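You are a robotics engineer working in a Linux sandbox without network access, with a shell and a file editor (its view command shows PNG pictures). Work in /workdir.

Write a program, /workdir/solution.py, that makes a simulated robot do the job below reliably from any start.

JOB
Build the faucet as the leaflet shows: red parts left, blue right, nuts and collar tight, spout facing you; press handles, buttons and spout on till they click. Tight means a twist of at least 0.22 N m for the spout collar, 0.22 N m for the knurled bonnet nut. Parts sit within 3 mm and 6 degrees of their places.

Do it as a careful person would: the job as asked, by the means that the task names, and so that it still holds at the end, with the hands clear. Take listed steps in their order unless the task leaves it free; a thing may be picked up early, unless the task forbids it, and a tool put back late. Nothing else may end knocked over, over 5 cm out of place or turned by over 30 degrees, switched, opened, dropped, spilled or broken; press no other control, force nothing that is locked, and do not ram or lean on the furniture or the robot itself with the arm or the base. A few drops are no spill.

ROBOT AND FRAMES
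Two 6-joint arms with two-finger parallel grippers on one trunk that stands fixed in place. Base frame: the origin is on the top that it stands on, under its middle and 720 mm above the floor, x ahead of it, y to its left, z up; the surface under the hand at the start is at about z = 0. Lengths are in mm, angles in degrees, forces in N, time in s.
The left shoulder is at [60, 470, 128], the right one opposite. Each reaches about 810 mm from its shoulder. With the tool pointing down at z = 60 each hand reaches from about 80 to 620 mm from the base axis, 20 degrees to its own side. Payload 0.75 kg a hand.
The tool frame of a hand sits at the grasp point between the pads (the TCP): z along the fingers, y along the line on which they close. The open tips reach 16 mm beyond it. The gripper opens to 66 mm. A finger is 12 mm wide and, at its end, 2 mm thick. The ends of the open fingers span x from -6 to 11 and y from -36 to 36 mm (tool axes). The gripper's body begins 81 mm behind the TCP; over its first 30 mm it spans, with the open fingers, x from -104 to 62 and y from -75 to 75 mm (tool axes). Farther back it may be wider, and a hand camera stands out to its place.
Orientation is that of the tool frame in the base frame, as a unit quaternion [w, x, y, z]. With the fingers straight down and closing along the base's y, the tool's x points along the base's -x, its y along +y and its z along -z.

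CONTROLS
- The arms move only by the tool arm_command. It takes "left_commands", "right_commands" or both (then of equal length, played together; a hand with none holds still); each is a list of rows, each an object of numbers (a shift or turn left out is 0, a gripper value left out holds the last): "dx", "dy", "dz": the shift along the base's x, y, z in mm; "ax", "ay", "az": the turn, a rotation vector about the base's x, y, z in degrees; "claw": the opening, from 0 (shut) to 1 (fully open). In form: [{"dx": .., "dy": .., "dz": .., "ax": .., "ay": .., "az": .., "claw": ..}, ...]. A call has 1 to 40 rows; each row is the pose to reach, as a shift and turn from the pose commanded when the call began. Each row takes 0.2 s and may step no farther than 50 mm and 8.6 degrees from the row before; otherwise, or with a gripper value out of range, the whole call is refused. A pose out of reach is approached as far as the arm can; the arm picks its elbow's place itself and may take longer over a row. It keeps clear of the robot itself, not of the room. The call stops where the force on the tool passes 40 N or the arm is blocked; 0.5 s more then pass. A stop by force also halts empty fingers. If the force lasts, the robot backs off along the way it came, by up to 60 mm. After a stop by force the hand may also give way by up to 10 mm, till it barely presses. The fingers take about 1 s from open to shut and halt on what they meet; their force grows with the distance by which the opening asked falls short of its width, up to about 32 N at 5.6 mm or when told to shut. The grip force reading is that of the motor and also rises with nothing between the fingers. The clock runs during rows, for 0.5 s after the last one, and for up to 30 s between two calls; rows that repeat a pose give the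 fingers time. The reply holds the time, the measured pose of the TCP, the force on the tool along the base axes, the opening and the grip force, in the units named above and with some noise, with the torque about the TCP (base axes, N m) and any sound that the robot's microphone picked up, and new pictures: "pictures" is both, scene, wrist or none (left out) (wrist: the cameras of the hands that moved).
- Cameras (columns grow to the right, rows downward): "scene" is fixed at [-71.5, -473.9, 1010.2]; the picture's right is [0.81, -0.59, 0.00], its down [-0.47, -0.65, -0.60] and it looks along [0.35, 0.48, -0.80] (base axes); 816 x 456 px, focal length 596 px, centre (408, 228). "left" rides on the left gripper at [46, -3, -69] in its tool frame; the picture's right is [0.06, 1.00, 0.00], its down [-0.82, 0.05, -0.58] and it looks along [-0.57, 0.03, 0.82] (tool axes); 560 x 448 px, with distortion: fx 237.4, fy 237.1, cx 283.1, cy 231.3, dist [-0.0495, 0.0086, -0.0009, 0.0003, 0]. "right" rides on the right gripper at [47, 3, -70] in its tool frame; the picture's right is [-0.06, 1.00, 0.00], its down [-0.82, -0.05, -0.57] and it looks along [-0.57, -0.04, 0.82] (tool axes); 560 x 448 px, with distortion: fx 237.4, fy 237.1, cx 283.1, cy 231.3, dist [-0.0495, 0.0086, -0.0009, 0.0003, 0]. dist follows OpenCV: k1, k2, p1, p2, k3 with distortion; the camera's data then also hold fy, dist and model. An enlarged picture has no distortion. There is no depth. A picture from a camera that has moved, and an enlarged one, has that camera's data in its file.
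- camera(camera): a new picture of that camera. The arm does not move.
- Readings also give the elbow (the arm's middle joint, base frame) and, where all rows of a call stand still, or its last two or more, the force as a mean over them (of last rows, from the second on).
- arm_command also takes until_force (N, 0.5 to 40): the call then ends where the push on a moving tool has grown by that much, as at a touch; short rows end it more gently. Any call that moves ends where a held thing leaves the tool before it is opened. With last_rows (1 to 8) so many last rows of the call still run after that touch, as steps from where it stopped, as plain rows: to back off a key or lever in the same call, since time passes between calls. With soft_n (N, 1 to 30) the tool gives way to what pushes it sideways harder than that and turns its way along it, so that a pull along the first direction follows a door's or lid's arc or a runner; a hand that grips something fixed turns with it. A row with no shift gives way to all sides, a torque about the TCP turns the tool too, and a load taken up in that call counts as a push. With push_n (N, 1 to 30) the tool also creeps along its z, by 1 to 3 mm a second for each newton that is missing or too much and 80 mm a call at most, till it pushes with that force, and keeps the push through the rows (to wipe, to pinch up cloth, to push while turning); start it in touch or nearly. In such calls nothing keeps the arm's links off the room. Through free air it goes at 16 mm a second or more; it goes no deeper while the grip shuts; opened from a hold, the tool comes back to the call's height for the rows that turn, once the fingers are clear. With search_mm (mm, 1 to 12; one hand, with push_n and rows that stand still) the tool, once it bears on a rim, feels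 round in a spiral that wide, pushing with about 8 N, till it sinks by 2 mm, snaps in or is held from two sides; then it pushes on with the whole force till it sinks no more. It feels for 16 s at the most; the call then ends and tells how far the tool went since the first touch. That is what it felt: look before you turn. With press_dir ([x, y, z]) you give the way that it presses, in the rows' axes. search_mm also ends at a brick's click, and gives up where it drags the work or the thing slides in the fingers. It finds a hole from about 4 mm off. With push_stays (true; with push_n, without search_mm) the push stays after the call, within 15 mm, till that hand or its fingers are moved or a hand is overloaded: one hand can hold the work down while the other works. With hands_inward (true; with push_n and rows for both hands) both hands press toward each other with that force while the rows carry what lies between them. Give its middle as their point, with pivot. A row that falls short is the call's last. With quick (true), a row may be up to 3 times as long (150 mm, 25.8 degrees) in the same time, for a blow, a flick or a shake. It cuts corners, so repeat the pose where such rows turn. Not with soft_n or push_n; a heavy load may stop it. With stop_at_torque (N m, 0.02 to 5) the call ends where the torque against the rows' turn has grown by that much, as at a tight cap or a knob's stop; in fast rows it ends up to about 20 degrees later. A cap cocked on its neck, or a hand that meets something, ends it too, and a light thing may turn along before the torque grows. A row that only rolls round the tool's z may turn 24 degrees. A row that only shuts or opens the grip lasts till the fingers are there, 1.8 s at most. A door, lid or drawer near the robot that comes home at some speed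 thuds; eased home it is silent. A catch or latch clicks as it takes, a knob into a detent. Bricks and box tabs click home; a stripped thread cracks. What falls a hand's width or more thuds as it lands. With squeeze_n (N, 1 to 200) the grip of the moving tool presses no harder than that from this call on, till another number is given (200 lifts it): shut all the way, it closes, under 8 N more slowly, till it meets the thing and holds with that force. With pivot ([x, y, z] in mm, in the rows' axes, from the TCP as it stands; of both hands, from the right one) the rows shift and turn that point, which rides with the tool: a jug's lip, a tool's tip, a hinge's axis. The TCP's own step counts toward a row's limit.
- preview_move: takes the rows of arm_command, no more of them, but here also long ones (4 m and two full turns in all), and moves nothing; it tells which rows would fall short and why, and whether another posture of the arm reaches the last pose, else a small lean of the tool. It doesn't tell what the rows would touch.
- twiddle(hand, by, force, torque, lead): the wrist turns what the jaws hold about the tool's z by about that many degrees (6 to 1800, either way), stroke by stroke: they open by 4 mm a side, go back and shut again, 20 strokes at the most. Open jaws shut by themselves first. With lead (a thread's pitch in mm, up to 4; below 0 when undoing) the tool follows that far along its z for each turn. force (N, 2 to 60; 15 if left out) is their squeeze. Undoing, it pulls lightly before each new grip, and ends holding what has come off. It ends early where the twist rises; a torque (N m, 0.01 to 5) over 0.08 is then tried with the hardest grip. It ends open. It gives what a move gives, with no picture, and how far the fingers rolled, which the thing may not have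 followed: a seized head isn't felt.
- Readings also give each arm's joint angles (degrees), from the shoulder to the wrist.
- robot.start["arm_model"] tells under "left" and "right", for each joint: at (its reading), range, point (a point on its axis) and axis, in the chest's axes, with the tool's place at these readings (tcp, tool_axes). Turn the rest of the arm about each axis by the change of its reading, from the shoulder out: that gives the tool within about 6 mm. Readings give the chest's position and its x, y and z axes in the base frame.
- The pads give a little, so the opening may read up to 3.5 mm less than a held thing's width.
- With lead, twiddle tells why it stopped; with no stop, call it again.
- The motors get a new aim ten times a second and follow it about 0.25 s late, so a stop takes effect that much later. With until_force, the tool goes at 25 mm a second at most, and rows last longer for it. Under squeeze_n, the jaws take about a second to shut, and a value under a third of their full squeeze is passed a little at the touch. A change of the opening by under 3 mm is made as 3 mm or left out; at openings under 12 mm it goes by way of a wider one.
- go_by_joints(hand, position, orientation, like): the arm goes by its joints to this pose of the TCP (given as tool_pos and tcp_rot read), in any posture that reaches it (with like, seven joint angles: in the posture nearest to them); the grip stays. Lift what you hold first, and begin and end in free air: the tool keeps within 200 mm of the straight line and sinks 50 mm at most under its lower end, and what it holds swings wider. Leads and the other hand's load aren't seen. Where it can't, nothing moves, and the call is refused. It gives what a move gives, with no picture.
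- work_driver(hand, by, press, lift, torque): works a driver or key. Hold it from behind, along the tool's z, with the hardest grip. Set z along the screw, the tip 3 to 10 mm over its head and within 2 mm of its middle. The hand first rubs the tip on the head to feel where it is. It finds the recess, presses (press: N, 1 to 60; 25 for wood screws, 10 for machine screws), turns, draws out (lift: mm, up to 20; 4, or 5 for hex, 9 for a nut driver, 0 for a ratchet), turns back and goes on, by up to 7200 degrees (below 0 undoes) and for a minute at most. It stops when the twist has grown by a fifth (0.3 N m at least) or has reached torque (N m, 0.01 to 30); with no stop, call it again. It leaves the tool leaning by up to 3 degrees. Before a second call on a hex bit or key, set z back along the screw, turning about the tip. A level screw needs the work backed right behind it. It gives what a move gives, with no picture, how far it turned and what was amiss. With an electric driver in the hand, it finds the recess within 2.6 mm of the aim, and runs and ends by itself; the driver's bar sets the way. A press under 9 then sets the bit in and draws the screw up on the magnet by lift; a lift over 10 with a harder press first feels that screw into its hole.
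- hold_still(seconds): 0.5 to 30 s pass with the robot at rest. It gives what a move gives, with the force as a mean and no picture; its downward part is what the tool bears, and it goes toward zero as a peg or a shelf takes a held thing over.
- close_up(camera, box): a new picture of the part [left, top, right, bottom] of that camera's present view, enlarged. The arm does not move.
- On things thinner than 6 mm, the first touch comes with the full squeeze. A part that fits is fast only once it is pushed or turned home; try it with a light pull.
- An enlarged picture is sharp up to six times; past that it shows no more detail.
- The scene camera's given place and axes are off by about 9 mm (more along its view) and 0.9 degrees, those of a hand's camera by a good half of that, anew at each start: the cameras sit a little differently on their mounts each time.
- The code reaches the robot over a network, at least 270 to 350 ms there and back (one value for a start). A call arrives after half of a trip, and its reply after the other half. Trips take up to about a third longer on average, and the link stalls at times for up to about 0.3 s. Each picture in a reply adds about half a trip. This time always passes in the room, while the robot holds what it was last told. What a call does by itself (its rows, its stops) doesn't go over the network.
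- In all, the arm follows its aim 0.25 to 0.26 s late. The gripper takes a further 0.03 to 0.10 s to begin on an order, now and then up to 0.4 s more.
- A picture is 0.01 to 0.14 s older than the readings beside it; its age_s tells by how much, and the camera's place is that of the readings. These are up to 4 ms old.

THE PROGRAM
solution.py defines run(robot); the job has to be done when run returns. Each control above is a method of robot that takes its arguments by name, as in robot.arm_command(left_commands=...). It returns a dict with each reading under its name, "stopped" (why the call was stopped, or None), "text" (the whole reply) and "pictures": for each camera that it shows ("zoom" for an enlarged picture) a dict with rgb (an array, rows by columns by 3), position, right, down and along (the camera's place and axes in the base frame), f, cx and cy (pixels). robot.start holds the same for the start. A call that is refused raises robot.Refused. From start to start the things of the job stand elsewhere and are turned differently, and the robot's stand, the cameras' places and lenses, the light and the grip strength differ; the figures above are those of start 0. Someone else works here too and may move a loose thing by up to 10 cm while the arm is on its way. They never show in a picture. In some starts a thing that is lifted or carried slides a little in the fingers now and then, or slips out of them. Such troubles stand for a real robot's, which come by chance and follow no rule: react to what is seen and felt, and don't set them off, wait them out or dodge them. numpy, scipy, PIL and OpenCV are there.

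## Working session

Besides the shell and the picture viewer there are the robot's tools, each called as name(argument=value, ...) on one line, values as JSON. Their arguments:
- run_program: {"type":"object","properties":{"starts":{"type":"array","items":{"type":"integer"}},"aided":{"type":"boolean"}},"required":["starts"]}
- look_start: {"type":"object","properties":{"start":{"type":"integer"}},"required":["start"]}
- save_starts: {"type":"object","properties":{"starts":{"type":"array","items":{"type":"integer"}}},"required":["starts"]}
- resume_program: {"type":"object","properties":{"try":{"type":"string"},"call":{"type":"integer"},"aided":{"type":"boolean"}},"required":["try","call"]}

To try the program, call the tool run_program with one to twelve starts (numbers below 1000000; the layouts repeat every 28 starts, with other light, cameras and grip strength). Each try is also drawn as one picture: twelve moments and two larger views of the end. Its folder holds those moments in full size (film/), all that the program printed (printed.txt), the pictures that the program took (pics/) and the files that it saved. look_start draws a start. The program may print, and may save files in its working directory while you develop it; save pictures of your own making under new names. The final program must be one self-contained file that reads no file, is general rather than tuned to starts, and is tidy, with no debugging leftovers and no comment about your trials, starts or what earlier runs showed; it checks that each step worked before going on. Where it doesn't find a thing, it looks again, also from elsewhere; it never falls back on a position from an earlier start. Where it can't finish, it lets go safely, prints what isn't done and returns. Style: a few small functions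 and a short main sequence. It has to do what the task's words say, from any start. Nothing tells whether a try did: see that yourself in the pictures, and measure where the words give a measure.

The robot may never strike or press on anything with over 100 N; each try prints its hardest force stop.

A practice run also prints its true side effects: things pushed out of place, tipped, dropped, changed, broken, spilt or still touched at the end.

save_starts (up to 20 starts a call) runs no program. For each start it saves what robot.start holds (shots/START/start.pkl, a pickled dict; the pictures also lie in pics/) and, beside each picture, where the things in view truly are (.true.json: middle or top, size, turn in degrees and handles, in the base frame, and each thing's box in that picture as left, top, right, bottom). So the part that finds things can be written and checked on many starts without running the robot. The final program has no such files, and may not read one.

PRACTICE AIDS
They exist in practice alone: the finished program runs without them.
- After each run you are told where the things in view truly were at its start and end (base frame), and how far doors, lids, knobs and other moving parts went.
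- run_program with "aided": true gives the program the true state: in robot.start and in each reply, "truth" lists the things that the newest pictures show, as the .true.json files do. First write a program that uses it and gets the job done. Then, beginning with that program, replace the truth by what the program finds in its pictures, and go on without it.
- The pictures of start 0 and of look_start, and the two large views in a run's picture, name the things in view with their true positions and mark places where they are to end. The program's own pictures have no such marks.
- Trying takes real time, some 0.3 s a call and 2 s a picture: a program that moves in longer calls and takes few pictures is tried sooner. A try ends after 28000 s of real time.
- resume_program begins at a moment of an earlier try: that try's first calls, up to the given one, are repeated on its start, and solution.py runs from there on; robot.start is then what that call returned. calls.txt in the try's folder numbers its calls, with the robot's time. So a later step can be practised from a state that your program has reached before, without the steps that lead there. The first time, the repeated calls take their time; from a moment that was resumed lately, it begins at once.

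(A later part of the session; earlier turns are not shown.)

```bash
cd /workdir; cat dev/src/c_parts.py dev/src/d_arm.py
```

```text
# ---------------------------------------------------------------- the things

SLAB_HEIGHT, SIDE = 50, 100
SLAB_EDGES = np.vstack([
    frame_of(-46, SIDE, 8.35, 20.35, RED, 3), frame_of(-46, -SIDE, 8.35, 20.35, BLUE, 3),
    ring(10.8, 27, -YELLOW, y=SIDE), ring(8.85, 40, -YELLOW), ring(10.8, 27, -YELLOW, y=-SIDE)])
SLAB_RIM = frame_of(0, 0, 59.5, 169.2, COOL, 9)
SLAB_RIM[:, 9:] = np.cross(UP, SLAB_RIM[:, 3:6])
SLAB_CLOUD = np.vstack([box((-60, -170, -SLAB_HEIGHT), (60, 170, 0)), tube(15, 0, 40)]
                       + [box((-88, y - 22, -SLAB_HEIGHT), (88, y + 22, -18)) for y in (-140, 140)]
                       + [tube(15, 0, 27) + (0, y, 0) for y in (-SIDE, SIDE)])


def slab_edges(eye):
    return np.vstack([SLAB_EDGES, SLAB_RIM])


def plate_edges(eye):
    """The plate's x axis points to its square end."""
    round_end = ring(27.4, 12, CHROME, x=-107)[10:27]
    corners = ring(11.4, 12, CHROME, x=123, y=16, count=16)[1:4], ring(11.4, 12, CHROME, x=123, y=-16, count=16)[13:]
    sides = [line((-105 * s, -27.4 * s, 12), (105 * s, -27.4 * s, 12), CHROME, 24) for s in (1, -1)]
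    holes = [ring(15.7, 12, -CHROME, x=x, count=24) for x in (-SIDE, 0, SIDE)]
    return np.vstack([round_end, *corners, *sides, *holes, line((134.4, -15, 12), (134.4, 15, 12), CHROME, 6)])


COLLAR_EDGES = Lathe((14.7, 0), (20.5, 0), (20.5, 28), (14.7, 28))
NUT_EDGES = Lathe((14.5, 0), (18.6, 0), (18.4, 19), (8.9, 19), (8.9, 14.6), (14.5, 14.6))
DOME_EDGES = Lathe((19, 0), (24.8, 0), (24.4, 20), (23.5, 24.5), (21.3, 28.5), (17.7, 31), (12, 32), (9.2, 32),
                   (9.2, 27.5), (15, 25), (19, 18))
CARTRIDGE_EDGES = Lathe((0, 0), (9.2, 0), (10.2, 1), (10.2, 25.8), (8.45, 25.8), (8.45, 39.4), (5.85, 39.4),
                        (5.85, 64.5), (4.75, 66), (0, 66), grooves=((10.2, 5), (10.2, 19)))
BUTTON_EDGES = Lathe((0, 0), (6, 0), (6, 7.4), (10.55, 7.4), (10.55, 15.8), (7, 17.5), (0, 18.5))
HUB_EDGES = Lathe((0, 0), (12.6, 0), (12, 34), (6.5, 34), (6.5, 26), (0, 26))


def handle_edges(eye):
    rows = np.vstack([pipe(carry(about('z', angle), grid(x, [0], [26])), radius, eye) for angle in (0, 90, 180, 270)
                      for x, radius in (((14, 16, 18, 20), 4.2), ((23.5, 25, 26.5), 5.9))])
    return np.vstack([HUB_EDGES(eye), rows[~HUB_EDGES.hides(rows[:, :3], eye)]])


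def spout_axis(step):
    """The middle line of the spout, from the top of its sleeve to its outlet, which lies toward x."""
    arc, riser = np.arange(0, np.pi + 0.15, step / 55), np.arange(78, 154, step)
    x, z = np.r_[0 * riser, 55 - 55 * np.cos(arc)], np.r_[riser, 154.5 + 55 * np.sin(arc)]
    return np.c_[x, 0 * x, z]


SLEEVE_EDGES = Lathe((0, 29.5), (13.8, 29.5), (13.8, 69.5), (9, 79), (0, 79), upto=74)
OUTLET_EDGES = placed(Lathe((0, 0), (10.5, 0), (10.5, 16.5), (8.9, 16.5), (8.9, 30), (0, 30), upto=17), pose((110, 0, 126)))


def spout_edges(eye):
    return np.vstack([SLEEVE_EDGES(eye), OUTLET_EDGES(eye), pipe(spout_axis(4), 8.9, eye)])


def block_edges(eye):
    holes = [ring(radius, 22, -LIGHT, x, y, 12) for x, radius in ((-86, 10.5), (-23, 6)) for y in (-27.5, 27.5)]
    return np.vstack([frame_of(-55.5, 0, 54, 49.5, LIGHT, 8, 22), frame_of(82, 0, 26, 49.5, LIGHT, 8, 39), *holes])


def leaflet_edges(eye):
    corners = (134, 210, 265), (0, 210, 0), (0, -210, 0), (134, -210, 265)
    return np.vstack([line(a, b, COOL, 30, (-1, 0, 0.5)) for a, b in zip(corners, corners[1:])])


@dataclass(eq=False)
class Kind:
    name: str
    colour: str
    mark: float             # height at which that shows
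    cloud: np.ndarray
    edges: object
    width: float = 0        # what the opening reads when it is held
    grip: float = 0         # height at which the middle of the pads goes
    offset: float = 3.5     # of its axis along the tool's x
    spins: tuple = (0,)     # turns of the hand about its axis that suit it
    period: int = 15        # the least turn about its axis that makes no difference

    @property
    def height(self):
        return self.cloud[:, 2].max()

    @property
    def round(self):
        return self.period < 90


def cartridge(colour):
    return Kind(f'{colour} cartridge', colour, 14, np.vstack([tube(10, 0, 39), tube(6, 39, 66)]), CARTRIDGE_EDGES, 10.5, 52)


def button(colour):
    return Kind(f'{colour} button', colour, 14, np.vstack([tube(6, 0, 7), tube(10.5, 7, 18.5)]), BUTTON_EDGES, 19.3, 18)


PLATE = Kind('deck plate', 'grey', 12, box((-135, -28, 0), (135, 28, 12)), plate_edges, 55.2, 11, spins=(0, 180), period=360)
COLLAR = Kind('collar', 'grey', 26, tube(21, 0, 28), COLLAR_EDGES, 40.3, 16, 0)
NUT = Kind('nut', 'brass', 14, tube(19, 0, 19), NUT_EDGES, 36.3, 13, 0)
DOME = Kind('dome', 'grey', 27, tube(24.5, 0, 32), DOME_EDGES, 48.1, 12)
HANDLE = Kind('handle', 'grey', 28, np.vstack([tube(12.5, 0, 34), box((-29, -5, 21), (29, 5, 31)), box((-5, -29, 21), (5, 29, 31))]),
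              handle_edges, 26.3, 30, 4, (45,), 90)
RED_CARTRIDGE, BLUE_CARTRIDGE = cartridge('red'), cartridge('blue')
RED_BUTTON, BLUE_BUTTON = button('red'), button('blue')
SPOUT = Kind('spout', '', 0, np.vstack([tube(8, 0, 29), tube(14, 29, 72), tube(10.5, 126, 143) + (110, 0, 0)]
                                + [spout_axis(7) + 9 * d for d in np.r_[np.eye(3), -np.eye(3)]]),
             spout_edges, 17, 150, period=360)
BLOCK = Kind('block', 'pale', 25, np.vstack([box((-110, -50, 0), (-2, 50, 22)), box((-2, -50, 0), (56, 50, 12)),
                                             box((56, -50, 0), (108, 50, 39))]), block_edges, period=360)
LEAFLET = Kind('leaflet', '', 0, np.array([(x + (134 - x) * z / 265, y, z) for x, y, z in
                                             grid((0, 193), range(-210, 211, 10), range(0, 271, 9))]), leaflet_edges)
SOCKET = pose((83, 0, 10), (0, 0, -90)) @ about('y', 2)
KIT = (BLOCK, PLATE, RED_CARTRIDGE, BLUE_CARTRIDGE, RED_BUTTON, BLUE_BUTTON, NUT, NUT, COLLAR, DOME, DOME, HANDLE, HANDLE)


class Thing:
    def __init__(self, kind, frame):
        self.kind, self.pose, self.fitted = kind, frame, False

    def cloud(self):
        return carry(self.pose, self.kind.cloud)


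# ---------------------------------------------------------------- the arms

DOWN = about('y', 180)
UPPER_ARM, FOREARM, WRIST = np.array([60.0, 0, 300]), 300, 200
LOWEST, HIGHEST = np.array([-170, -98, 35, -165, 8, -168]), np.array([170, 66, 172, 165, 121, 168])
FULL_OPENING, TIP = 66, 16
FINGER_OUTLINE = np.array([(-2, -0.5, 17), (10, -0.5, 17), (10, 2, 17), (12.5, 14, -4), (15, 23, -21), (18, 37, -32),
                           (16, 42, -40), (9, 42, -48), (-8, 58, -61), (-28, 58, -66), (-28, 5, -66)])
FINGER = np.vstack([grid(np.linspace(-2 - 26 * t, 10 + 18 * t, 3 + int(4 * t)),
                         np.linspace(0, 3 + 30 * min(1.5 * t, 1), 2 + int(3 * t)), [TIP - 80 * t])
                    for t in np.linspace(0, 1, 11)])
HAND = np.vstack([box((-36, -76, -112), (32, 76, -80), 14), box((-105, -26, -142), (-30, 26, -98), 14),
                  box((40, -12, -95), (66, 12, -58), 12), box((-32, -32, -230), (32, 32, -112), 22)])
ELBOW = grid((-30, 80), (-35, 35), (240, 325))
# How far off the readings may be: joint zeros, droop under gravity, camera mount, shoulder place.
ERROR_SPREAD = np.r_[1, 1, 1, 2.5, 2.5, 2.5, 0.01, 0.3, 0.3, 0.3, 0.3, 0.01, 6, 6, 6, 0.5, 0.5, 0.5, 1.5, 1.5, 1]


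def forward(joints):
    """The tool's pose from the shoulder."""
    forearm = about('z', joints[0]) @ about('y', joints[1] + joints[2])
    tool = forearm @ about('z', joints[3]) @ about('y', joints[4]) @ about('z', joints[5])
    tool[:3, 3] = elbow(joints) + FOREARM * forearm[:3, 2] + WRIST * tool[:3, 2]
    return tool


def elbow(joints):
    return carry(about('z', joints[0]) @ about('y', joints[1]), UPPER_ARM)


def backward(tool):
    """The joint angles, elbow up, for a pose from the shoulder."""
    wrist = tool[:3, 3] - WRIST * tool[:3, 2]
    span, upper = norm(wrist), norm(UPPER_ARM)
    lean, up, down = np.degrees(np.arccos(np.clip(
        [wrist[2] / span, (upper ** 2 + span ** 2 - FOREARM ** 2) / (2 * upper * span),
         (FOREARM ** 2 + span ** 2 - upper ** 2) / (2 * FOREARM * span)], -1, 1)))
    shoulder = lean - up - heading(UPPER_ARM[::-2])
    rest = about('y', -lean - down) @ about('z', -heading(wrist)) @ tool
    return np.array([heading(wrist), shoulder, lean + down - shoulder, heading(rest[:2, 2]), tilt(rest),
                     heading(rest[2, :2] * (-1, 1))])


def droop(joints):
    q = np.radians(joints)
    pitch = q[1] + q[2]
    return np.sin([0, q[1], pitch, q[3], pitch + q[4], 0])


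def play(joints):
    """How far each joint trails its command by friction, which at the shoulder grows with the reach."""
    return np.array([0.08, 0.15 + norm(forward(joints)[:2, 3]) / 680, 0.42, 0.15, 0.15, 0.12])


def finger_edges(opening):
    strokes = (((11.6, 13.5, -4), (10.7, 1.6, 9.3), 14), ((8.4, 0, TIP), (0.5, 0, TIP), 6),
               ((-2.55, 0.27, 13), (-17.5, 4.3, -30), 20))
    rows = []
    for (start, end, count), side in itertools.product(strokes, (1, -1)):
        ends = (np.array([start, end]) + (0, opening / 2, 0)) * (1, side, 1)
        rows.append(line(*ends[::side], -LIGHT, count, facing=0))
    return np.vstack(rows)


class Link:
    """The robot's controls, keeping the newest readings and counting the clicks heard."""

    def __init__(self, robot):
        self.robot, self.readings, self.clicks = robot, robot.start, 0

    def __call__(self, control, **arguments):
        try:
            reply = getattr(self.robot, control)(**arguments)
        except self.robot.Refused as refusal:
            raise Trouble(f'{control} was refused: {refusal}') from None
        if 'left_tool_pos' in reply:
            self.readings = reply
        self.clicks += 'snap' in str(reply.get('heard'))
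        return reply


class Arm:
    """One arm with its camera. Poses are true ones, as far as the calibration in `error` knows."""

    def __init__(self, link, side):
        self.link, self.side, self.sign = link, side, 1 if side == 'left' else -1
        self.shoulder = np.add(link.readings['arm_model'][side]['point'][1], link.readings['chest position'])
        self.error = np.zeros(len(ERROR_SPREAD))
        self.sightings = []
        self.slack = np.zeros(6)
        self.load = self.hold = self.grip = None
        self.lens = {key: link.readings['pictures'][side][key] for key in ('f', 'cx', 'cy')}

    def reading(self, name):
        return np.array(self.link.readings[f'{self.side}_{name}'])

    def joints(self):
        """The joint angles as read, sharpened by the finer reading of the tool's place."""
        angles = np.delete(self.reading('joint angles'), 2)
        angles[[0, 3, 5]] *= -self.sign
        tool = forward(angles)
        tool[:3, 3] = self.reading('tool_pos') - self.shoulder
        return angles + wrap(backward(tool) - angles)

    def tool(self, joints=None, error=None):
        joints = self.joints() if joints is None else joints
        error = self.error if error is None else error
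        return pose(self.shoulder + error[18:]) @ forward(joints + error[:6] + error[6:12] * droop(joints))

    def mount(self, error=None):
        error = self.error if error is None else error
        usual = pose((47, -3 * self.sign, -70), (-1.05 * self.sign, -35.1, -3.35 * self.sign))
        return moved(usual @ about('z', 90), error[12:18])

    def joints_for(self, tool):
        joints = backward(pose(-self.shoulder - self.error[18:]) @ tool)
        return joints - self.error[:6] - self.error[6:12] * droop(joints)

    def reaches(self, tool):
        joints = self.joints_for(tool)
        return (joints > LOWEST).all() and (joints < HIGHEST).all()

    def load_pose(self):
        return self.tool() @ self.hold

    def opening(self):
        return float(self.reading('grip_width'))

    def body(self, tool, opening):
        """Points on the fingers, the hand, the forearm and the elbow."""
        finger, joints = FINGER + (0, opening / 2, 0), self.joints_for(tool)
        upper = pose(self.shoulder) @ about('z', joints[0]) @ about('y', joints[1])
        forearm = np.linspace(carry(upper, UPPER_ARM), carry(tool, (0, 0, -WRIST)), 12)[2:] - (0, 0, 35)
        return np.vstack([carry(tool, np.vstack([finger, finger * (1, -1, 1), HAND])), forearm, carry(upper, ELBOW)])

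    def send(self, steps, opening=None, **options):
        rows = [dict(zip(('dx', 'dy', 'dz', 'ax', 'ay', 'az'), map(float, step))) for step in steps]
        if opening is not None:
            for row in rows:
                row['claw'] = min(opening / FULL_OPENING, 1.0)
        return self.link('arm_command', **{f'{self.side}_commands': rows}, **options)

    def steer(self, stops, opening=None, **options):
        """Goes through joint angles, a row each, leading every joint by the play that its friction makes."""
        start, slack, lag, rows = self.joints(), self.slack, play(stops[-1]), []
        for before, joints in zip([start, *stops], stops):
            way = np.sign(joints - before)
            slack = np.where(abs(joints - before) > 0.04, way * np.maximum(lag, way * slack), slack)
            rows.append(difference(forward(joints + slack - self.slack), forward(start)))
        reply = self.send(rows, opening, **options)
        wound = np.clip(slack + stops[-1] - self.joints(), -lag - 0.6, lag + 0.6)
        self.slack = np.where(abs(self.joints() - start) < 0.12, wound, np.clip(slack, -lag, lag))
        return reply

    def slide(self, goal, pace=10, **options):
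        """Goes straight to the goal."""
        start = forward(self.joints())
        step = difference(forward(self.joints_for(goal)), start)
        shares = np.linspace(0, 1, int(max(norm(step[:3]) / pace, norm(step[3:]) / 5)) + 2)[1:]
        return self.steer([backward(moved(start, share * step)) for share in shares], **options)

    def follow(self, route, pace, opening=None):
        """Goes through a list of joint angles."""
        stops = [self.joints()]
        for goal in route:
            for count in itertools.count(1):
                leg = np.linspace(stops[-1], goal, count + 1)
                tools = [forward(joints) for joints in leg]
                steps = np.array([difference(b, a) for a, b in zip(tools, tools[1:])])
                if norm(steps[:, :3], axis=1).max() < pace and norm(steps[:, 3:], axis=1).max() < 6.2:
                    break
            stops.extend(leg[1:] if abs(goal - leg[0]).max() > 0.01 else [])
        for first in range(1, len(stops), 26):
            reply = self.steer(stops[first:first + 26], opening)
            if reply['stopped']:
                raise Trouble(f'the {self.side} arm was stopped: {reply["stopped"]}')

    def settle(self, start, goal, tolerance=1.3):
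        """Comes to the goal from about the start in equal steps of every joint, so that none of them sticks."""
        joints = self.joints_for(goal)
        lead = self.joints_for(start) - joints
        lead[[0, 3, 5]] = np.where(lead[[0, 3, 5]] < -0.3, -1, 1) * (1.3, 2.0, 1.8)
        for _ in range(3):
            for rest in (1, 0.5, 0):
                self.follow([joints + rest * lead], 20 if rest == 1 else 4)
            if norm((inv(goal) @ self.tool())[:2, 3]) < tolerance:
                break

    def set_opening(self, opening, **options):
        return self.send([np.zeros(6)], opening, **options)

    def view(self, picture, masked=True, joints=None):
        tool = self.tool(joints)
        view = View(picture, tool @ self.mount())
        for side in (1, -1) if masked else ():
            view.cover(carry(tool, (FINGER_OUTLINE + (0, self.opening() / 2, 0)) * (1, side, 1)))
        view.free[-20:] &= 'dist' not in picture
        return view

    def picture(self):
        return self.send([np.zeros(6)], pictures='wrist')['pictures'][self.side]

    def zoom(self, points, margin=14):
        """An enlarged view of the place where some points are."""
        local = carry(inv(self.tool() @ self.mount()), points)
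        pixels = local[:, :2] / np.maximum(local[:, 2:], 3) * self.lens['f'] + (self.lens['cx'], self.lens['cy'])
        half = np.clip((np.ptp(pixels, axis=0) / 2 + margin).dot(np.diag([1, 1.25])).max(), 48, 270) * np.array([1, 0.8])
        middle = np.clip((pixels.min(0) + pixels.max(0)) / 2, half, (560, 448) - half)
        part = [int(v) for v in np.r_[middle - half, middle + half]]
        return self.view(self.link('close_up', camera=self.side, box=part)['pictures']['zoom'])
```

```bash
cd /workdir; cat dev/src/e_world.py dev/src/f_calib.py
```

```text
# ---------------------------------------------------------------- the workplace and ways through it

POST = np.vstack([tube(62, 0, 50), tube(52, 50, 110)] + [tube(32, z, z + 40) - (0.25 * (z - 110), 0, 0) for z in range(110, 600, 40)])
ARM_BASE = np.vstack([tube(102, 0, 20), tube(58, 20, 80), tube(48, 80, 170)])
WALL = grid(np.arange(-100, 760, 12), [0], np.arange(0, 620, 12))
FENCE = grid([745], np.arange(-1000, 900, 12), np.arange(0, 620, 12))
UNKNOWN = grid(np.arange(120, 760, 12), np.arange(-800, 760, 12), [0])


class World:
    """The arms, the slab's pose and the things that have been found."""

    def __init__(self, robot):
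        link = Link(robot)
        self.arms = [Arm(link, 'left'), Arm(link, 'right')]
        self.slab = None
        self.things, self.pictures = [], []
        self.wall = -585        # the table is known to be free this far to the right
        self.ceiling = 268      # the height of what may stand on it unseen

    def missing(self):
        kinds = [thing.kind for thing in self.things]
        return [kind for kind in dict.fromkeys(KIT) if kinds.count(kind) < KIT.count(kind)]

    def fixtures(self):
        clouds = [POST] + [ARM_BASE + arm.shoulder * (1, 1, 0) for arm in self.arms]
        return clouds if self.slab is None else clouds + [carry(self.slab, SLAB_CLOUD)]

    def obstacles(self, without=()):
        clouds = [FENCE, WALL + (0, self.wall, 0), *self.fixtures()]
        clouds += [thing.cloud() for thing in self.things if thing not in without]
        return cKDTree(np.vstack(clouds + [UNKNOWN + (0, 0, self.ceiling)] * bool(self.ceiling)))


def clearance(obstacles, points, most=40):
    return min(obstacles.query(points, distance_upper_bound=most)[0].min(), most)


def overhead(arm, tool, height):
    """Joint angles that lift the tool to a height, drawn toward the shoulder as far as it has to be."""
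    tool = raised(tool, max(height - tool[2, 3], 0))
    inward = (arm.shoulder - tool[:3, 3]) * (1, 1, 0)
    options = np.array([arm.joints_for(pose(share * inward) @ tool) for share in np.arange(0, 0.6, 0.02)])
    allowed = np.clip(options, LOWEST, HIGHEST)
    return allowed[np.argmin(norm(options - allowed, axis=1) + 0.1 * np.arange(len(options)))]


def fly(world, arm, goal, opening=None):
    """Takes the hand to a pose over the lowest way that is clear."""
    obstacles, start = world.obstacles([arm.load]), arm.tool()
    load = carry(arm.hold, arm.load.kind.cloud) if arm.load else np.zeros((0, 3))

    def room(tool):
        points = np.vstack([arm.body(tool, max(arm.opening(), opening or 0)), carry(tool, load)])
        return min(clearance(obstacles, points), points[:, 2].min())

    ends, choices = np.array([room(start), room(goal)]), []
    for height in (0, 130, 180, 240, 300, 350, 400, 460)[int(norm(difference(goal, start)[:2]) > 60):]:
        route = [arm.joints(), overhead(arm, start, height), overhead(arm, goal, height), arm.joints_for(goal)]
        tools = [arm.tool(joints) for a, b in zip(route, route[1:])
                 for joints in np.linspace(a, b, int(abs(b - a).max() / 3) + 2)]
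        away = np.array([[norm(tool[:3, 3] - end[:3, 3]) for end in (start, goal)] for tool in tools])
        needed = np.minimum((ends + away / 4).min(1), 30)
        choices.append((min(room(tool) - need for tool, need in zip(tools, needed)), route))
        if choices[-1][0] > -4:
            break
    arm.follow(max(choices, key=lambda choice: choice[0])[1][1:], 28 if arm.load else 32, opening)
    if norm(arm.tool()[:3, 3] - goal[:3, 3]) > 14:
        arm.slide(goal)


def park(world, arm):
    home = pose(arm.shoulder * (1, 1, 0) + (280, -20 * arm.sign, 350)) @ DOWN
    fly(world, arm, home)


def travel(world, arm, goal, opening=None):
    for other in world.arms:
        if other is not arm and other.sign * other.tool()[1, 3] < 380:
            park(world, other)
    fly(world, arm, goal, opening)


def viewpoint(world, arm, target, distance, out=0, aside=0, roll=0):
    """A free pose from which the camera has the target above the fingers, near the leans asked for."""
    bearing, obstacles = about('z', heading(target - arm.shoulder)), world.obstacles()
    sight = arm.mount()[:3, 3], np.array([-0.17, 0, 0.985])
    changes = grid(np.arange(-20, 71, 10), (0, -15, 15), (0, -30, 30, -60, 60, -90, 90), (1, 1.2, 1.45, 1.75, 2.1, 2.5))
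    for more, side, turn, scale in changes[np.argsort(abs(changes - (0, 0, 0, 1)) @ (1, 1, 0.3, 70))]:
        tool = bearing @ about('y', -out - more + 10) @ about('x', aside + side) @ DOWN @ about('z', roll + turn)
        tool[:3, 3] = target - carry(tool, sight[0] + sight[1] * distance * scale)
        if arm.reaches(tool) and tool[2, 3] > world.ceiling + 32:
            points = arm.body(tool, FULL_OPENING)
            if clearance(obstacles, points) > 28 and points[:, 2].min() > 30:
                return tool
    raise Trouble(f'no place to look from at {np.round(target)}')


# ---------------------------------------------------------------- calibration

def note_sighting(arm, view, fit, joints, floor):
    """Keeps the pose in the camera of the slab, or of the fingers if no joint angles are given."""
    spread = inv(fit.weight + 1e-3 * np.eye(6)) + np.diag(np.square(floor))
    arm.sightings.append((joints, inv(view.eye) @ fit.pose, np.linalg.cholesky(inv(spread)).T))


def calibrate(world):
    """Fits both arms' errors and the slab's place to all sightings."""
    def misses(values):
        slab = pose((*values[:2], SLAB_HEIGHT), (0, 0, values[2]))
        result = [(values[:3] - (290, 0, 0)) / (50, 500, 5)]
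        for arm, error in zip(world.arms, values[3:].reshape(2, -1)):
            result.append(error / ERROR_SPREAD)
            for joints, seen, weight in arm.sightings:
                found = arm.mount(error) @ seen
                if joints is not None:
                    found = inv(slab) @ arm.tool(joints, error) @ found
                result.append(weight @ difference(found, pose()))
        return np.concatenate(result)

    start = np.r_[(290, 0) if world.slab is None else world.slab[:2, 3], 0, world.arms[0].error, world.arms[1].error]
    values = least_squares(misses, start, loss='soft_l1', f_scale=2, x_scale='jac', max_nfev=8).x
    before, world.slab = world.slab, pose((*values[:2], SLAB_HEIGHT), (0, 0, values[2]))
    for thing in world.things:
        thing.pose = world.slab @ inv(before) @ thing.pose
    for arm, error in zip(world.arms, values[3:].reshape(2, -1)):
        arm.error = error


def sight_fingers(arm, picture):
    view, rows = arm.view(picture, masked=False), finger_edges(arm.opening())
    guess = seek(view, lambda eye: rows, arm.tool(), (6, 6, 8, 0, 0, 0))
    fit = Fit(view, lambda eye: rows, guess, (6, 6, 6, 0.4, 0.4, 0.4))
    if fit.share > 0.5:
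        note_sighting(arm, view, fit, None, (0.5, 0.3, 0.5, 0.5, 0.5, 0.5))
        arm.error[12:15] = (inv(fit.pose) @ view.eye)[:3, 3] - arm.mount(0 * arm.error)[:3, 3]
    return fit.share > 0.5


def sight_slab(world, arm, picture):
    view = arm.view(picture)
    known = sum(joints is not None for joints, _, _ in arm.sightings)
    guess = world.slab if known else spot_slab(view)
    scale = 1 if known < 3 else 0.3
    guess = seek(view, slab_edges, guess, np.array([12, 12, 12, 3, 3, 2.5]) * scale, rounds=7)
    fit = Fit(view, slab_edges, guess, (20, 20, 20, 5, 5, 5))
    good = fit.share > 0.42 and fit.count > 70
    if good:
        note_sighting(arm, view, fit, arm.joints(), (0.2, 0.2, 0.2, 0.04, 0.04, 0.04))
        calibrate(world)
    return good


def study_slab(world, arm, looks):
    """Takes sightings of the slab: each look is a place along it, a distance, two leans and a roll."""
    for along, distance, out, aside, roll in looks:
        target = np.array([290, 60 * arm.sign - 60 + along, SLAB_HEIGHT]) if world.slab is None \
            else carry(world.slab, (-10, along * arm.sign, 0))
        travel(world, arm, viewpoint(world, arm, target, distance, out, aside * arm.sign, roll * arm.sign))
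        picture = arm.picture()
        if sum(joints is None for joints, _, _ in arm.sightings) < 2:
            sight_fingers(arm, picture)
        sight_slab(world, arm, picture)
        world.pictures.append((arm, arm.joints(), picture))


HIGH_LOOKS = ((0, 370, 10, 0, -45), (0, 370, 10, -15, 40), (30, 370, 20, 15, -110), (0, 370, 25, 0, 110))
LOW_LOOKS = ((50, 200, 10, 0, -40), (0, 220, 10, 20, 60), (0, 200, 20, -20, -130), (-50, 200, 10, 0, 10),
             (50, 220, -10, 0, 130))
```

```bash
cd /workdir; cat dev/src/g_find.py
```

```text
# ---------------------------------------------------------------- finding things

PLACES = grid(range(0, 561, 40), range(-800, 701, 40), [15])


def table_pixels(view, wall):
    """The pixels that look down on the working part of the table."""
    places = view.cast(grid(range(448), range(560))[:, ::-1], 15).reshape(448, 560, 3)
    steep = norm(places - view.eye[:3, 3], axis=2) < 1.75 * view.eye[2, 3]
    return steep & (view.free > 0) & ((places > (-80, wall, 0)) & (places < (650, 770, 99))).all(2)


def colours(view):
    """Which pixels are pale, red, blue, grey or brass, judged against the wood of the table round them."""
    red, green, blue = np.log(cv2.GaussianBlur(view.rgb, (0, 0), 0.7) + 8).transpose(2, 0, 1)
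    shades = np.dstack([red - blue, 0.58 * red - green + 0.42 * blue, green])
    wood = (abs(red - blue - 0.6) < 0.35) & table_pixels(view, -1000)
    shades -= np.median(shades[wood], axis=0) if wood.any() else (0.55, 0, 4.5)
    wood = (wood & (abs(shades) < (0.22, 0.06, 0.7)).all(2)).astype(np.float32)
    shades -= cv2.blur(shades * wood[..., None], (171, 171)) / (cv2.blur(wood, (171, 171))[..., None] + 0.05)
    warm, pink, light = shades.transpose(2, 0, 1)
    return {'pale': (light > 0.3) & (warm > -0.42), 'red': (pink > 0.18) & (warm > -0.1), 'blue': warm < -1.0,
            'grey': (abs(warm + 0.6) < 0.32) & (abs(pink) < 0.1),
            'brass': ((pink < -0.08) | (light > 0.4)) & (warm > -0.3)}


def spot_slab(view):
    x, y = np.arange(150, 430, 4.0), np.arange(-560, 400, 4.0)
    pixels = view.project(grid(x, y, [SLAB_HEIGHT])).reshape(len(x), len(y), 2)
    flat = {name: sample((mask * view.free).astype(np.float32), pixels) for name, mask in colours(view).items()}
    score = cv2.blur(flat['grey'], (85, 30))
    for name, side in (('red', SIDE), ('blue', -SIDE)):
        label = cv2.dilate(cv2.blur(flat[name], (8, 3)), np.ones((5, 7)))
        score = score + np.roll(cv2.GaussianBlur(label, (0, 0), 2), (11, -side // 4), (0, 1))
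    row, column = np.unravel_index(score.argmax(), score.shape)
    return pose((x[row], y[column], SLAB_HEIGHT))


def free_width(world, view):
    """How far to the right the table is seen to go on."""
    y = np.arange(world.wall, -1100, -10)
    pixels = view.project(grid(range(150, 700, 10), y, [0])).reshape(-1, len(y), 2)
    seen = sample(view.free, pixels)
    wood = seen * sample(1 - colours(view)['grey'].astype(np.uint8), pixels)
    return y[max(np.argmin(np.r_[wood.sum(0) > np.maximum(0.6 * seen.sum(0), 12), False]) - 1, 0)]


def in_sight(eye, view):
    """Which places on the table a camera with the picture frame of a view would show well from a pose."""
    local = carry(inv(eye), PLACES)
    pixels = local[:, :2] / np.maximum(local[:, 2:], 3) * view.focus + view.centre
    roomy = cv2.erode(view.free, np.ones((41, 41)), borderValue=0)
    return (sample(roomy, pixels[None])[0] > 0) & (norm(local, axis=1) < 1.45 * eye[2, 3])


def patches(mask, frame):
    """The pixels of each patch in a mask, and whether it lies wholly within a frame."""
    count, labels = cv2.connectedComponents(cv2.dilate(mask.astype(np.uint8), np.ones((5, 5))))
    inner = cv2.erode(frame.astype(np.uint8), np.ones((7, 7)), borderValue=0) > 0
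    pieces = sorted((mask & (labels == label) for label in range(1, count)), key=np.sum, reverse=True)
    return [(np.argwhere(piece)[:, ::-1], inner[piece].all()) for piece in pieces if piece.sum() > 15]


def ground(world, place, without=None):
    """The height of what a thing at a place would stand on."""
    clouds = [thing.cloud() for thing in world.things if thing.kind in (PLATE, BLOCK) and thing is not without]
    points = np.vstack(clouds + [carry(world.slab, box((-60, -170, -1), (60, 170, 0)))])
    return points[norm(points[:, :2] - place[:2], axis=1) < 5.7, 2].max(initial=0)


def grounded(world, eye, frame):
    """A pose moved along the line of sight to where the thing would stand on something."""
    sight = frame[:3, 3] - eye[:3, 3]
    options = [pose(sight * (level - frame[2, 3]) / sight[2]) @ frame for level in range(64)]
    return min(options, key=lambda option: 8 * abs(ground(world, option[:3, 3]) - option[2, 3])
               + abs(option[2, 3] - frame[2, 3]))


def guesses(view, kind, pixels):
    """Poses of a thing that would suit a patch of pixels."""
    centre, sides, angle = cv2.minAreaRect(view.cast(pixels, kind.mark)[:, :2].astype(np.float32))
    length, width = np.ptp(kind.cloud[:, :2], axis=0)
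    if length < 100:
        return [pose((*centre, 0))] if 0.5 * length < max(sides) < length + 30 and min(sides) > 0.3 * width else []
    return [pose((*centre, 0), (0, 0, angle + 90 * quarter)) @ pose((end * (length - sides[quarter % 2]) / 2, 0, 0))
            for quarter in range(4) for end in (1, -1)
            if 90 < sides[quarter % 2] < length + 50 and -12 < sides[1 - quarter % 2] - width < 40]


def identify(arm, tries):
    """The best supported of some kinds and poses in an enlarged picture, as a kind and a fit, or None."""
    view = arm.zoom(np.vstack([carry(guess, kind.cloud) for kind, guess in tries]))
    fits = [(kind, locate(view, kind.edges, guess, (7, 7, 3, 0, 0, {15: 0, 90: 25, 360: 2}[kind.period])))
            for kind, guess in tries]
    return max((result for result in fits if result[1].share > 0.37), key=lambda result: result[1].count, default=None)


def add_thing(world, kind, frame):
    twins = [thing for thing in world.things if thing.kind is kind and not thing.fitted]
    if kind in world.missing() and all(norm(twin.pose[:2, 3] - frame[:2, 3]) > 45 for twin in twins):
        world.things += [Thing(kind, frame)] + [Thing(SPOUT, frame @ SOCKET)] * (kind is BLOCK)


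def scan(world, arm):
    """Adds the things in a new picture to the world, and returns the places that need no other look."""
    view = arm.view(arm.picture())
    world.wall = free_width(world, view)
    table, done = table_pixels(view, world.wall + 15), in_sight(view.eye, view)
    for colour, mask in colours(view).items():
        flat = (PLATE, BLOCK) * (colour in ('red', 'blue'))
        hidden = view.shadow(world.fixtures() + [thing.cloud() for thing in world.things if thing.kind not in flat])
        for pixels, whole in patches(mask & table & ~hidden, table):
            tries = [(kind, guess) for kind in dict.fromkeys(KIT) if kind.colour == colour
                     for guess in guesses(view, kind, pixels)]
            if any(kind in world.missing() for kind, _ in tries):
                found = whole and identify(arm, tries)
                if found:
                    add_thing(world, found[0], grounded(world, view.eye, found[1].pose))
                else:
                    done &= cKDTree(view.cast(pixels, 15)).query(PLACES)[0] > 50
    return done & (sample(hidden.astype(np.uint8), view.project(PLACES)[None])[0] == 0)


def lookouts(world):
    """Poses of either hand high over the table, each with the places that it would show."""
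    found = []
    for arm in world.arms:
        view = arm.view(arm.link.robot.start['pictures'][arm.side])
        for bearing, reach, lean, roll in grid(range(-120, 121, 20), (180, 280, 380, 460), (-20, 0, 20), range(-140, 141, 70)):
            tool = pose(arm.shoulder * (1, 1, 0), (0, 0, bearing)) @ pose((reach, 0, 290), (0, lean, 0)) @ DOWN @ about('z', roll)
            if arm.reaches(tool) and arm.sign * tool[1, 3] > -80:
                found.append((arm, tool, in_sight(tool @ arm.mount(), view)))
    return found


def search(world, interest):
    """Looks over the table till nothing is missing: always from where most is seen of the places of interest."""
    options, obstacles = lookouts(world), world.obstacles()
    interest = interest * (obstacles.query(PLACES)[0] > 15)
    for _ in range(30):
        if not world.missing():
            break
        world.ceiling = 235 if BLOCK in world.missing() else 110
        obstacles, hands = world.obstacles(), {arm: arm.tool() for arm in world.arms}
        options.sort(key=lambda option: interest @ (option[2] & (PLACES[:, 1] > world.wall))
                     / (3 + norm(difference(option[1], hands[option[0]]) / (400, 400, 400, 150, 150, 150))))
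        while clearance(obstacles, options[-1][0].body(options[-1][1], FULL_OPENING)) < 30:
            options.pop()
        arm, tool, expected = options.pop()
        travel(world, arm, tool, FULL_OPENING)
        interest = interest * np.where(scan(world, arm), 0.02, np.where(expected, 0.4, 1))
    world.ceiling = 0


def survey(world):
    """Calibrates the arms from high up, finds the things, and calibrates the arms again near the work."""
    for arm in world.arms[::-1]:
        study_slab(world, arm, HIGH_LOOKS)
    fits = []
    for arm, joints, picture in world.pictures:
        view = arm.view(picture, joints=joints)
        world.wall = free_width(world, view)
        fits.append(locate(view, leaflet_edges, pose((490, world.slab[1, 3], 0)), (35, 50, 0, 0, 0, 3)))
    world.things.append(Thing(LEAFLET, max(fits, key=lambda fit: fit.count).pose))
    search(world, np.ones(len(PLACES)))
    for arm in world.arms[::-1]:
        study_slab(world, arm, LOW_LOOKS)
```

```bash
cd /workdir; cat dev/src/h_handle.py dev/src/i_build.py; cat dev/mk dev/harness.py dev/run_head.py dev/run_mech.py dev/run_find.py
```

```text
# ---------------------------------------------------------------- picking and placing

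@dataclass
class Grip:
    """The poses of tool and pads in a thing's frame, how far the hand backs off to be clear of it, and a cost."""
    tool: np.ndarray
    pads: np.ndarray
    depth: float
    cost: float


@dataclass
class Move:
    cost: float
    arm: Arm = None
    grip: Grip = None
    source: np.ndarray = None
    goal: np.ndarray = None


def backed(tool, distance):
    return tool @ pose((0, 0, -distance))


def open_width(kind):
    return min(kind.width + 25, FULL_OPENING)


def grip_on(kind, spin=0, lean=0, height=None):
    height = height or kind.grip
    pads = pose((0, 0, height), (0, 0, spin))
    tool = pads @ about('y', lean) @ DOWN @ pose((-kind.offset, 0, -8))
    return Grip(tool, pads, 45 if kind is SPOUT and lean else kind.height - height + 12, abs(lean / 6) ** 1.5)


def grips(kind):
    if kind is SPOUT:
        sides = ((285, -36, 118), (300, -36, 118), (270, -45, 112), (285, -45, 112), (255, -55, 112), (270, -55, 112))
        return [grip_on(kind)] + [grip_on(kind, *side) for side in sides]
    return [grip_on(kind, spin, lean) for lean in (0, 12, -12, 24, -24) for spin in kind.spins]


def awkwardness(arm, obstacles, tool, opening):
    """A cost for a pose of the hand: high near obstacles and near the ends of the wrist's range."""
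    points, joints = arm.body(tool, opening), arm.joints_for(tool)
    gaps = np.minimum(obstacles.query(points, distance_upper_bound=45)[0], points[:, 2] + 3)
    return (np.exp(-gaps / 3) + 0.02 * np.exp(-gaps / 15)).sum() + (joints[5] / 200) ** 2 + abs(joints[3]) / 100


def best_turn(arm, obstacles, kind, frame, grip, lift):
    """The cost of the handiest of the turns that a thing allows, and its frame turned so."""
    best = np.inf, frame
    for angle in range(0, 360, kind.period):
        turned = frame @ about('z', angle)
        tools = turned @ grip.tool, backed(turned @ grip.tool, grip.depth + 25), raised(turned @ grip.tool, lift)
        if all(map(arm.reaches, tools)):
            cost = sum(awkwardness(arm, obstacles, tool, open_width(kind)) for tool in tools[:2])
            best = min(best, (cost, turned), key=lambda option: option[0])
    return best


def best_move(world, obstacles, kind, source, goal, lift):
    best = Move(np.inf)
    for grip, arm in itertools.product(grips(kind), world.arms):
        if grip.cost < best.cost:
            (first, start), (second, end) = (best_turn(arm, obstacles, kind, *place) for place in
                                             ((source, grip, 45), (goal, grip, lift)))
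            best = min(best, Move(grip.cost + first + second, arm, grip, start, end), key=lambda move: move.cost)
    return best


def free_spots(obstacles, kind):
    """Places on the table between the arms, those with most room round them first."""
    spots = []
    for x, y, angle in grid(range(120, 440, 20), range(-100, 101, 20), [0] if kind.round else range(0, kind.period, 15)):
        frame = pose((x, y, 0), (0, 0, angle))
        room = clearance(obstacles, carry(frame, kind.cloud[::3]), 60)
        if room > 15:
            spots.append((room - np.hypot(x - 60, 470 + abs(y)) / 4, frame))
    return [frame for _, frame in sorted(spots, key=lambda spot: -spot[0])]


def plan(world, thing, seat, lift):
    """The next move of a thing: to its seat, or to a spot from which the other arm can take it there."""
    obstacles, kind = world.obstacles([thing]), thing.kind
    best = best_move(world, obstacles, kind, thing.pose, seat, lift)
    direct = best.cost
    for spot in free_spots(obstacles, kind)[:8] if direct > 12 else ():
        move = best_move(world, obstacles, kind, thing.pose, spot, 30)
        move.cost += 6 + best_move(world, obstacles, kind, spot, seat, lift).cost
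        best = min(best, move, key=lambda move: move.cost)
    if best.cost == np.inf:
        raise Trouble(f'no way to move the {kind.name}')
    return best, best.cost == direct


def measure(arm, kind, frame, spread, origin=np.eye(4)):
    """Fits a thing's pose in an enlarged picture. The spread is along and about the axes of origin, in its frame."""
    view, model = arm.zoom(carry(frame, kind.cloud), 14 + 2 * max(spread[:2])), placed(kind.edges, inv(origin))
    fit = locate(view, model, frame @ origin, spread)
    fit.pose = fit.pose @ inv(origin)
    return fit


def check_load(arm):
    """Makes sure that the load is still between the fingers, and measures how it sits there."""
    kind = arm.load.kind
    if arm.opening() < kind.width - 5:
        raise Trouble(f'the {kind.name} has left the fingers')
    for slide, swing in ((1.5, 1.5), (6, 14)):
        fit = measure(arm, kind, arm.load_pose(), (slide, 0.7, slide, 0.2, swing, 0 if kind.round else 1.5), arm.grip.pads)
        if fit.share > 0.45:
            arm.hold = inv(arm.tool()) @ fit.pose
            return
    raise Trouble(f'the {kind.name} sits badly in the fingers')


def close_on(arm, frame, grip):
    """Lowers the open fingers round a thing."""
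    arm.slide(backed(frame @ grip.tool, 5), 6)
    arm.slide(frame @ grip.tool, 2)


def pick(world, thing, move):
    arm, kind, grip, thing.pose = move.arm, thing.kind, move.grip, move.source
    travel(world, arm, backed(thing.pose @ grip.tool, grip.depth + 25), open_width(kind))
    for spread in (6, 2, 2, 2):
        fit = measure(arm, kind, thing.pose, (spread, spread, 0.5, 0.3, 0.3, 0 if kind.round else spread / 2))
        if fit.share < 0.4:
            raise Trouble(f'the {kind.name} is not where it was seen')
        thing.pose = fit.pose
        if spread < 6 and norm((inv(thing.pose @ grip.tool) @ arm.tool())[:2, 3]) < 2:
            break
        arm.settle(*(backed(thing.pose @ grip.tool, grip.depth + more) for more in (24, 0)))
    close_on(arm, thing.pose, grip)
    arm.set_opening(0)
    arm.load, arm.hold, arm.grip = thing, inv(arm.tool()) @ thing.pose, grip
    arm.slide(raised(arm.tool(), 45 if kind is SPOUT else 30), 6)
    check_load(arm)


def hover(world, arm, place):
    """Brings the load to just over a place."""
    travel(world, arm, raised(place, 28) @ inv(arm.hold))
    check_load(arm)
    arm.settle(*(raised(place, height) @ inv(arm.hold) for height in (25, 4)))


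def press(arm, force, rows=3, **options):
    return arm.send([np.zeros(6)] * rows, push_n=force, press_dir=[0, 0, -1], **options)


def let_go(arm):
    arm.set_opening(open_width(arm.load.kind))
    arm.load = None
    arm.slide(backed(arm.tool(), arm.grip.depth + 25), 8)


def set_down(world, arm, spot):
    hover(world, arm, spot)
    press(arm, 2, 6)
    arm.load.pose = moved(spot, difference(arm.load_pose(), spot) * (1, 1, 0, 0, 0, 1))
    let_go(arm)


# ---------------------------------------------------------------- fitting the parts

@dataclass
class Seat:
    """Where a part goes. Heights are those of its foot over the slab."""
    kind: Kind
    along: float
    home: float
    entry: float            # where it first meets the work
    joint: str = 'loose'
    turn: float = 0

    def pose(self, world):
        return world.slab @ pose((0, self.along, self.home), (0, 0, self.turn))


SEATS = [Seat(PLATE, 0, 0, 40, turn=90), Seat(COLLAR, 0, 12, 40, 'thread'),
         Seat(RED_CARTRIDGE, SIDE, 2, 27), Seat(BLUE_CARTRIDGE, -SIDE, 2, 27),
         *(Seat(NUT, along, 12.5, 68, 'thread') for along in (SIDE, -SIDE)),
         *(Seat(DOME, along, 12, 68) for along in (SIDE, -SIDE)),
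         *(Seat(HANDLE, along, 46, 68, 'snap') for along in (SIDE, -SIDE)),
         Seat(RED_BUTTON, SIDE, 73, 80, 'snap'), Seat(BLUE_BUTTON, -SIDE, 73, 80, 'snap'),
         Seat(SPOUT, 0, 11, 40, 'snap', 180)]


def choose(world, seat):
    """The loose part for a seat; of a pair, the one on that side."""
    loose = [thing for thing in world.things if thing.kind is seat.kind and not thing.fitted]
    if not loose:
        raise Trouble(f'the {seat.kind.name} was not found')
    return max(loose, key=lambda thing: thing.pose[1, 3] * seat.along)
#!/bin/bash
cd /workdir; python3 dev/build.py; cat dev/run_head.py dev/run_mech.py dev/run_find.py /tmp/body.py > solution.py; python3 -c "import sys; sys.path.insert(0,'dev'); import solution"
"""Logging harness (development only)."""
import sys, pickle, time, builtins, traceback, copy, os
import numpy as np
np.set_printoptions(precision=2,suppress=True,linewidth=190)
OUT=None
class Rec:
    def __init__(s,robot,n0=0):
        s._r=robot; s.n=n0; s.start=robot.start; s.Refused=robot.Refused; s.log=[]; s.truth={}; s.t=0; s.lastpic=None
    def __getattr__(s,name):
        f=getattr(s._r,name)
        def g(**kw):
            s.n+=1; r=f(**kw); s.t=r.get('time',s.t)
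            s.log.append((s.n,name,kw,{k:v for k,v in r.items() if k!='pictures'}))
            if r.get('stopped'): dbg('  STOP',name,r['stopped'])
            return r
        return g
VERBOSE=[0]; REC=None; VIEWS=[]; TAG=['']
def dbg(*a): print(f'[{REC.n if REC else 0} {REC.t if REC else 0:.0f}s]',*a,file=OUT)
def attach(F,robot,n0=0):
    global REC,OUT
    OUT=open('dbg.txt','a',buffering=1)
    REC=Rec(robot,n0)
    old=F.Arm.view
    def view(s,picture,masked=True,joints=None):
        v=old(s,picture,masked,joints)
        if masked and joints is None:
            import cv2
            os.makedirs('v',exist_ok=True); i=len(VIEWS)
            meta=dict(i=i,n=REC.n,tag=TAG[0],side=s.side,joints=s.joints(),tool=s.tool(),error=s.error.copy(),opening=s.opening(),eye=v.eye,truth=REC.log[-1][3].get('truth'),pic={k:x for k,x in picture.items() if k!='rgb'})
            cv2.imwrite(f'v/{i}.png',picture['rgb'][...,::-1]); VIEWS.append(meta); v.index=i
        return v
    F.Arm.view=view
    oldfit=F.Fit.__init__
    def fit(s,view,model,guess,*a,**k):
        oldfit(s,view,model,guess,*a,**k)
        if VERBOSE[0]: dbg('   fit v',getattr(view,'index','-'),getattr(model,'__name__',''),'share %.2f'%s.share,s.count,'at',s.pose[:3,3],'moved',F.difference(s.pose,guess))
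    F.Fit.__init__=fit
    return REC
class P(pickle.Pickler):
    def persistent_id(s,o):
        import faucet as F
        if isinstance(o,F.Kind): return ('kind',o.name)
        if isinstance(o,F.Link): return ('link','')
def load(path,link=None):
    import faucet as F
    class U(pickle.Unpickler):
        def persistent_load(s,p): return link if p[0]=='link' else [k for k in vars(F).values() if isinstance(k,F.Kind) and k.name==p[1]][0]
    return U(open(path,'rb')).load()
def snapshot(world,name,extra=None):
    P(open(f'state_{name}.pkl','wb')).dump((REC.n,world,extra)); dbg('SNAP',name)
def restore(run,name,robot):
    import faucet as F, glob
    n,world,extra=load(glob.glob('/workdir/runs/%03d_start%s'%(int(str(run).split(':')[0]),(str(run)+':*').split(':')[1]))[0]+f'/state_{name}.pkl',F.Link(robot)); REC.n=n
    for a in world.arms: a.slack=getattr(a,"slack",np.zeros(6)); a.load=getattr(a,"load",None)
    return world,extra
def finish():
    pickle.dump(REC.log,open('log.pkl','wb')); pickle.dump(VIEWS,open('views.pkl','wb'))
import sys; sys.path.insert(0,'/workdir/dev')
import harness as H, faucet as F, numpy as np, traceback, time, stub
from harness import dbg
from faucet import *
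def first(w,kind): return [t for t in w.things if t.kind is kind and not t.fitted][0]
def rel(w,T): return difference(inv(w.slab)@T,pose())
def st(arm): return f"open {arm.opening():.1f} gf {float(arm.reading('grasp_force')):.1f} F {arm.reading('force')} M {arm.reading('moment')}"
def say(r): return r['text'].split('left_tool_pos')[0].replace('\n',' | ')[:400]
def run(robot):
    R=H.attach(F,robot); t0=time.time()
    try: main(R)
    except Exception: dbg(traceback.format_exc())
    dbg('real',time.time()-t0); H.finish()
def tail(r): return {k:v for k,v in r.items() if k in('heard','fingers rolled','strokes') or 'went since' in k}
def wrapf(owner,name,after):
    old=getattr(owner,name)
    def f(*a,**k):
        pre=after(None,*a,**k); r=old(*a,**k); after((r,pre),*a,**k); return r
    setattr(owner,name,f)
def _settle(r,s,a,b,*k):
    if r is None: return H.REC.n
    dbg('   settle',H.REC.n-r[1],difference(s.tool(),b))
def _slide(r,s,g,*a,**k):
    if r is None: return s.tool()
    dbg('      slide',difference(g,r[1])[:3],'miss',difference(s.tool(),g),'F',s.reading('force'),tail(r[0]))
def _press(r,arm,force,*a,**k):
    if r is None: return arm.tool(),H.REC.t
    dbg('   press',force,k,'%.0fs'%(H.REC.t-r[1][1]),'went',difference(arm.tool(),r[1][0]),st(arm),tail(r[0]))
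def _check(r,arm):
    if r is None: return arm.hold
    dbg('   load',arm.load.kind.name,'change',difference(arm.hold,r[1]),'vs nominal',difference(arm.hold,inv(arm.grip.tool)),st(arm))
def _plan(r,w,thing,*a):
    if r is None: H.TAG[0]=thing.kind.name; return time.time()
    m,direct=r[0]; dbg('PLAN',thing.kind.name,thing.pose[:3,3],m.arm.side,direct,'cost %.1f'%m.cost,'lean %.0f'%(180-tilt(m.grip.tool)),m.goal[:3,3],'%.1fs'%(time.time()-r[1]))
wrapf(F.Arm,'settle',_settle); wrapf(F.Arm,'slide',_slide); wrapf(F,'press',_press); wrapf(F,'check_load',_check); wrapf(F,'plan',_plan)
from faucet import *
def _ident(r,w,arm,view,colour,pixels):
    if r is None: H.TAG[0]='zoom '+colour; return len(H.VIEWS),time.time()
    H.TAG[0]='scan'
    if len(H.VIEWS)>r[1][0]:
        H.VIEWS[-1].update(colour=colour,pixels=pixels,wide=view.index)
        dbg('  IDENT v',len(H.VIEWS)-1,colour,len(pixels),view.cast(pixels,15).mean(0)[:2],'->',r[0] and (r[0].kind.name,r[0].pose[:3,3]),' '.join(f'{n}:{s:.2f}' for n,s in H.FITS[-99:]),'%.1fs'%(time.time()-r[1][1]))
    H.FITS.clear()
def _scan(r,w,arm):
    if r is None: H.TAG[0]='scan'; return
    dbg('SCAN',arm.side,arm.tool()[:3,3],arm.joints(),'sees',r[0].sum(),'wall',w.wall,'missing',[k.name for k in w.missing()])
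def _loc(r,view,model,*a):
    if r is not None: H.FITS.append((([k.name for k in F.KIT if k.edges is model]+['-'])[0][-4:],r[0].share))
H.FITS=[]
wrapf(F,'identify',_ident); wrapf(F,'scan',_scan); wrapf(F,'locate',_loc)
def score(R,w):
    T=stub.things_from(stub.all_truth(R)); out=[]
    for t in w.things:
        c=[o for o in T if o.kind is t.kind]
        if not c: out.append(t.kind.name+' ?'); continue
        o=min(c,key=lambda o:norm(o.pose[:2,3]-t.pose[:2,3])); d=difference(t.pose,o.pose)
        out.append(f"{t.kind.name} {norm(d[:2]):.0f},z{d[2]:.0f}"+('' if t.kind.round and t.kind is not LEAFLET else f",a{wrap(d[5],t.kind.period if t.kind is not LEAFLET else 360):.0f}"))
    dbg('SCORE','; '.join(out),'MISSING',[k.name for k in w.missing()],'wall',w.wall,'slab',w.slab[:2,3],'views',len(H.VIEWS))
```

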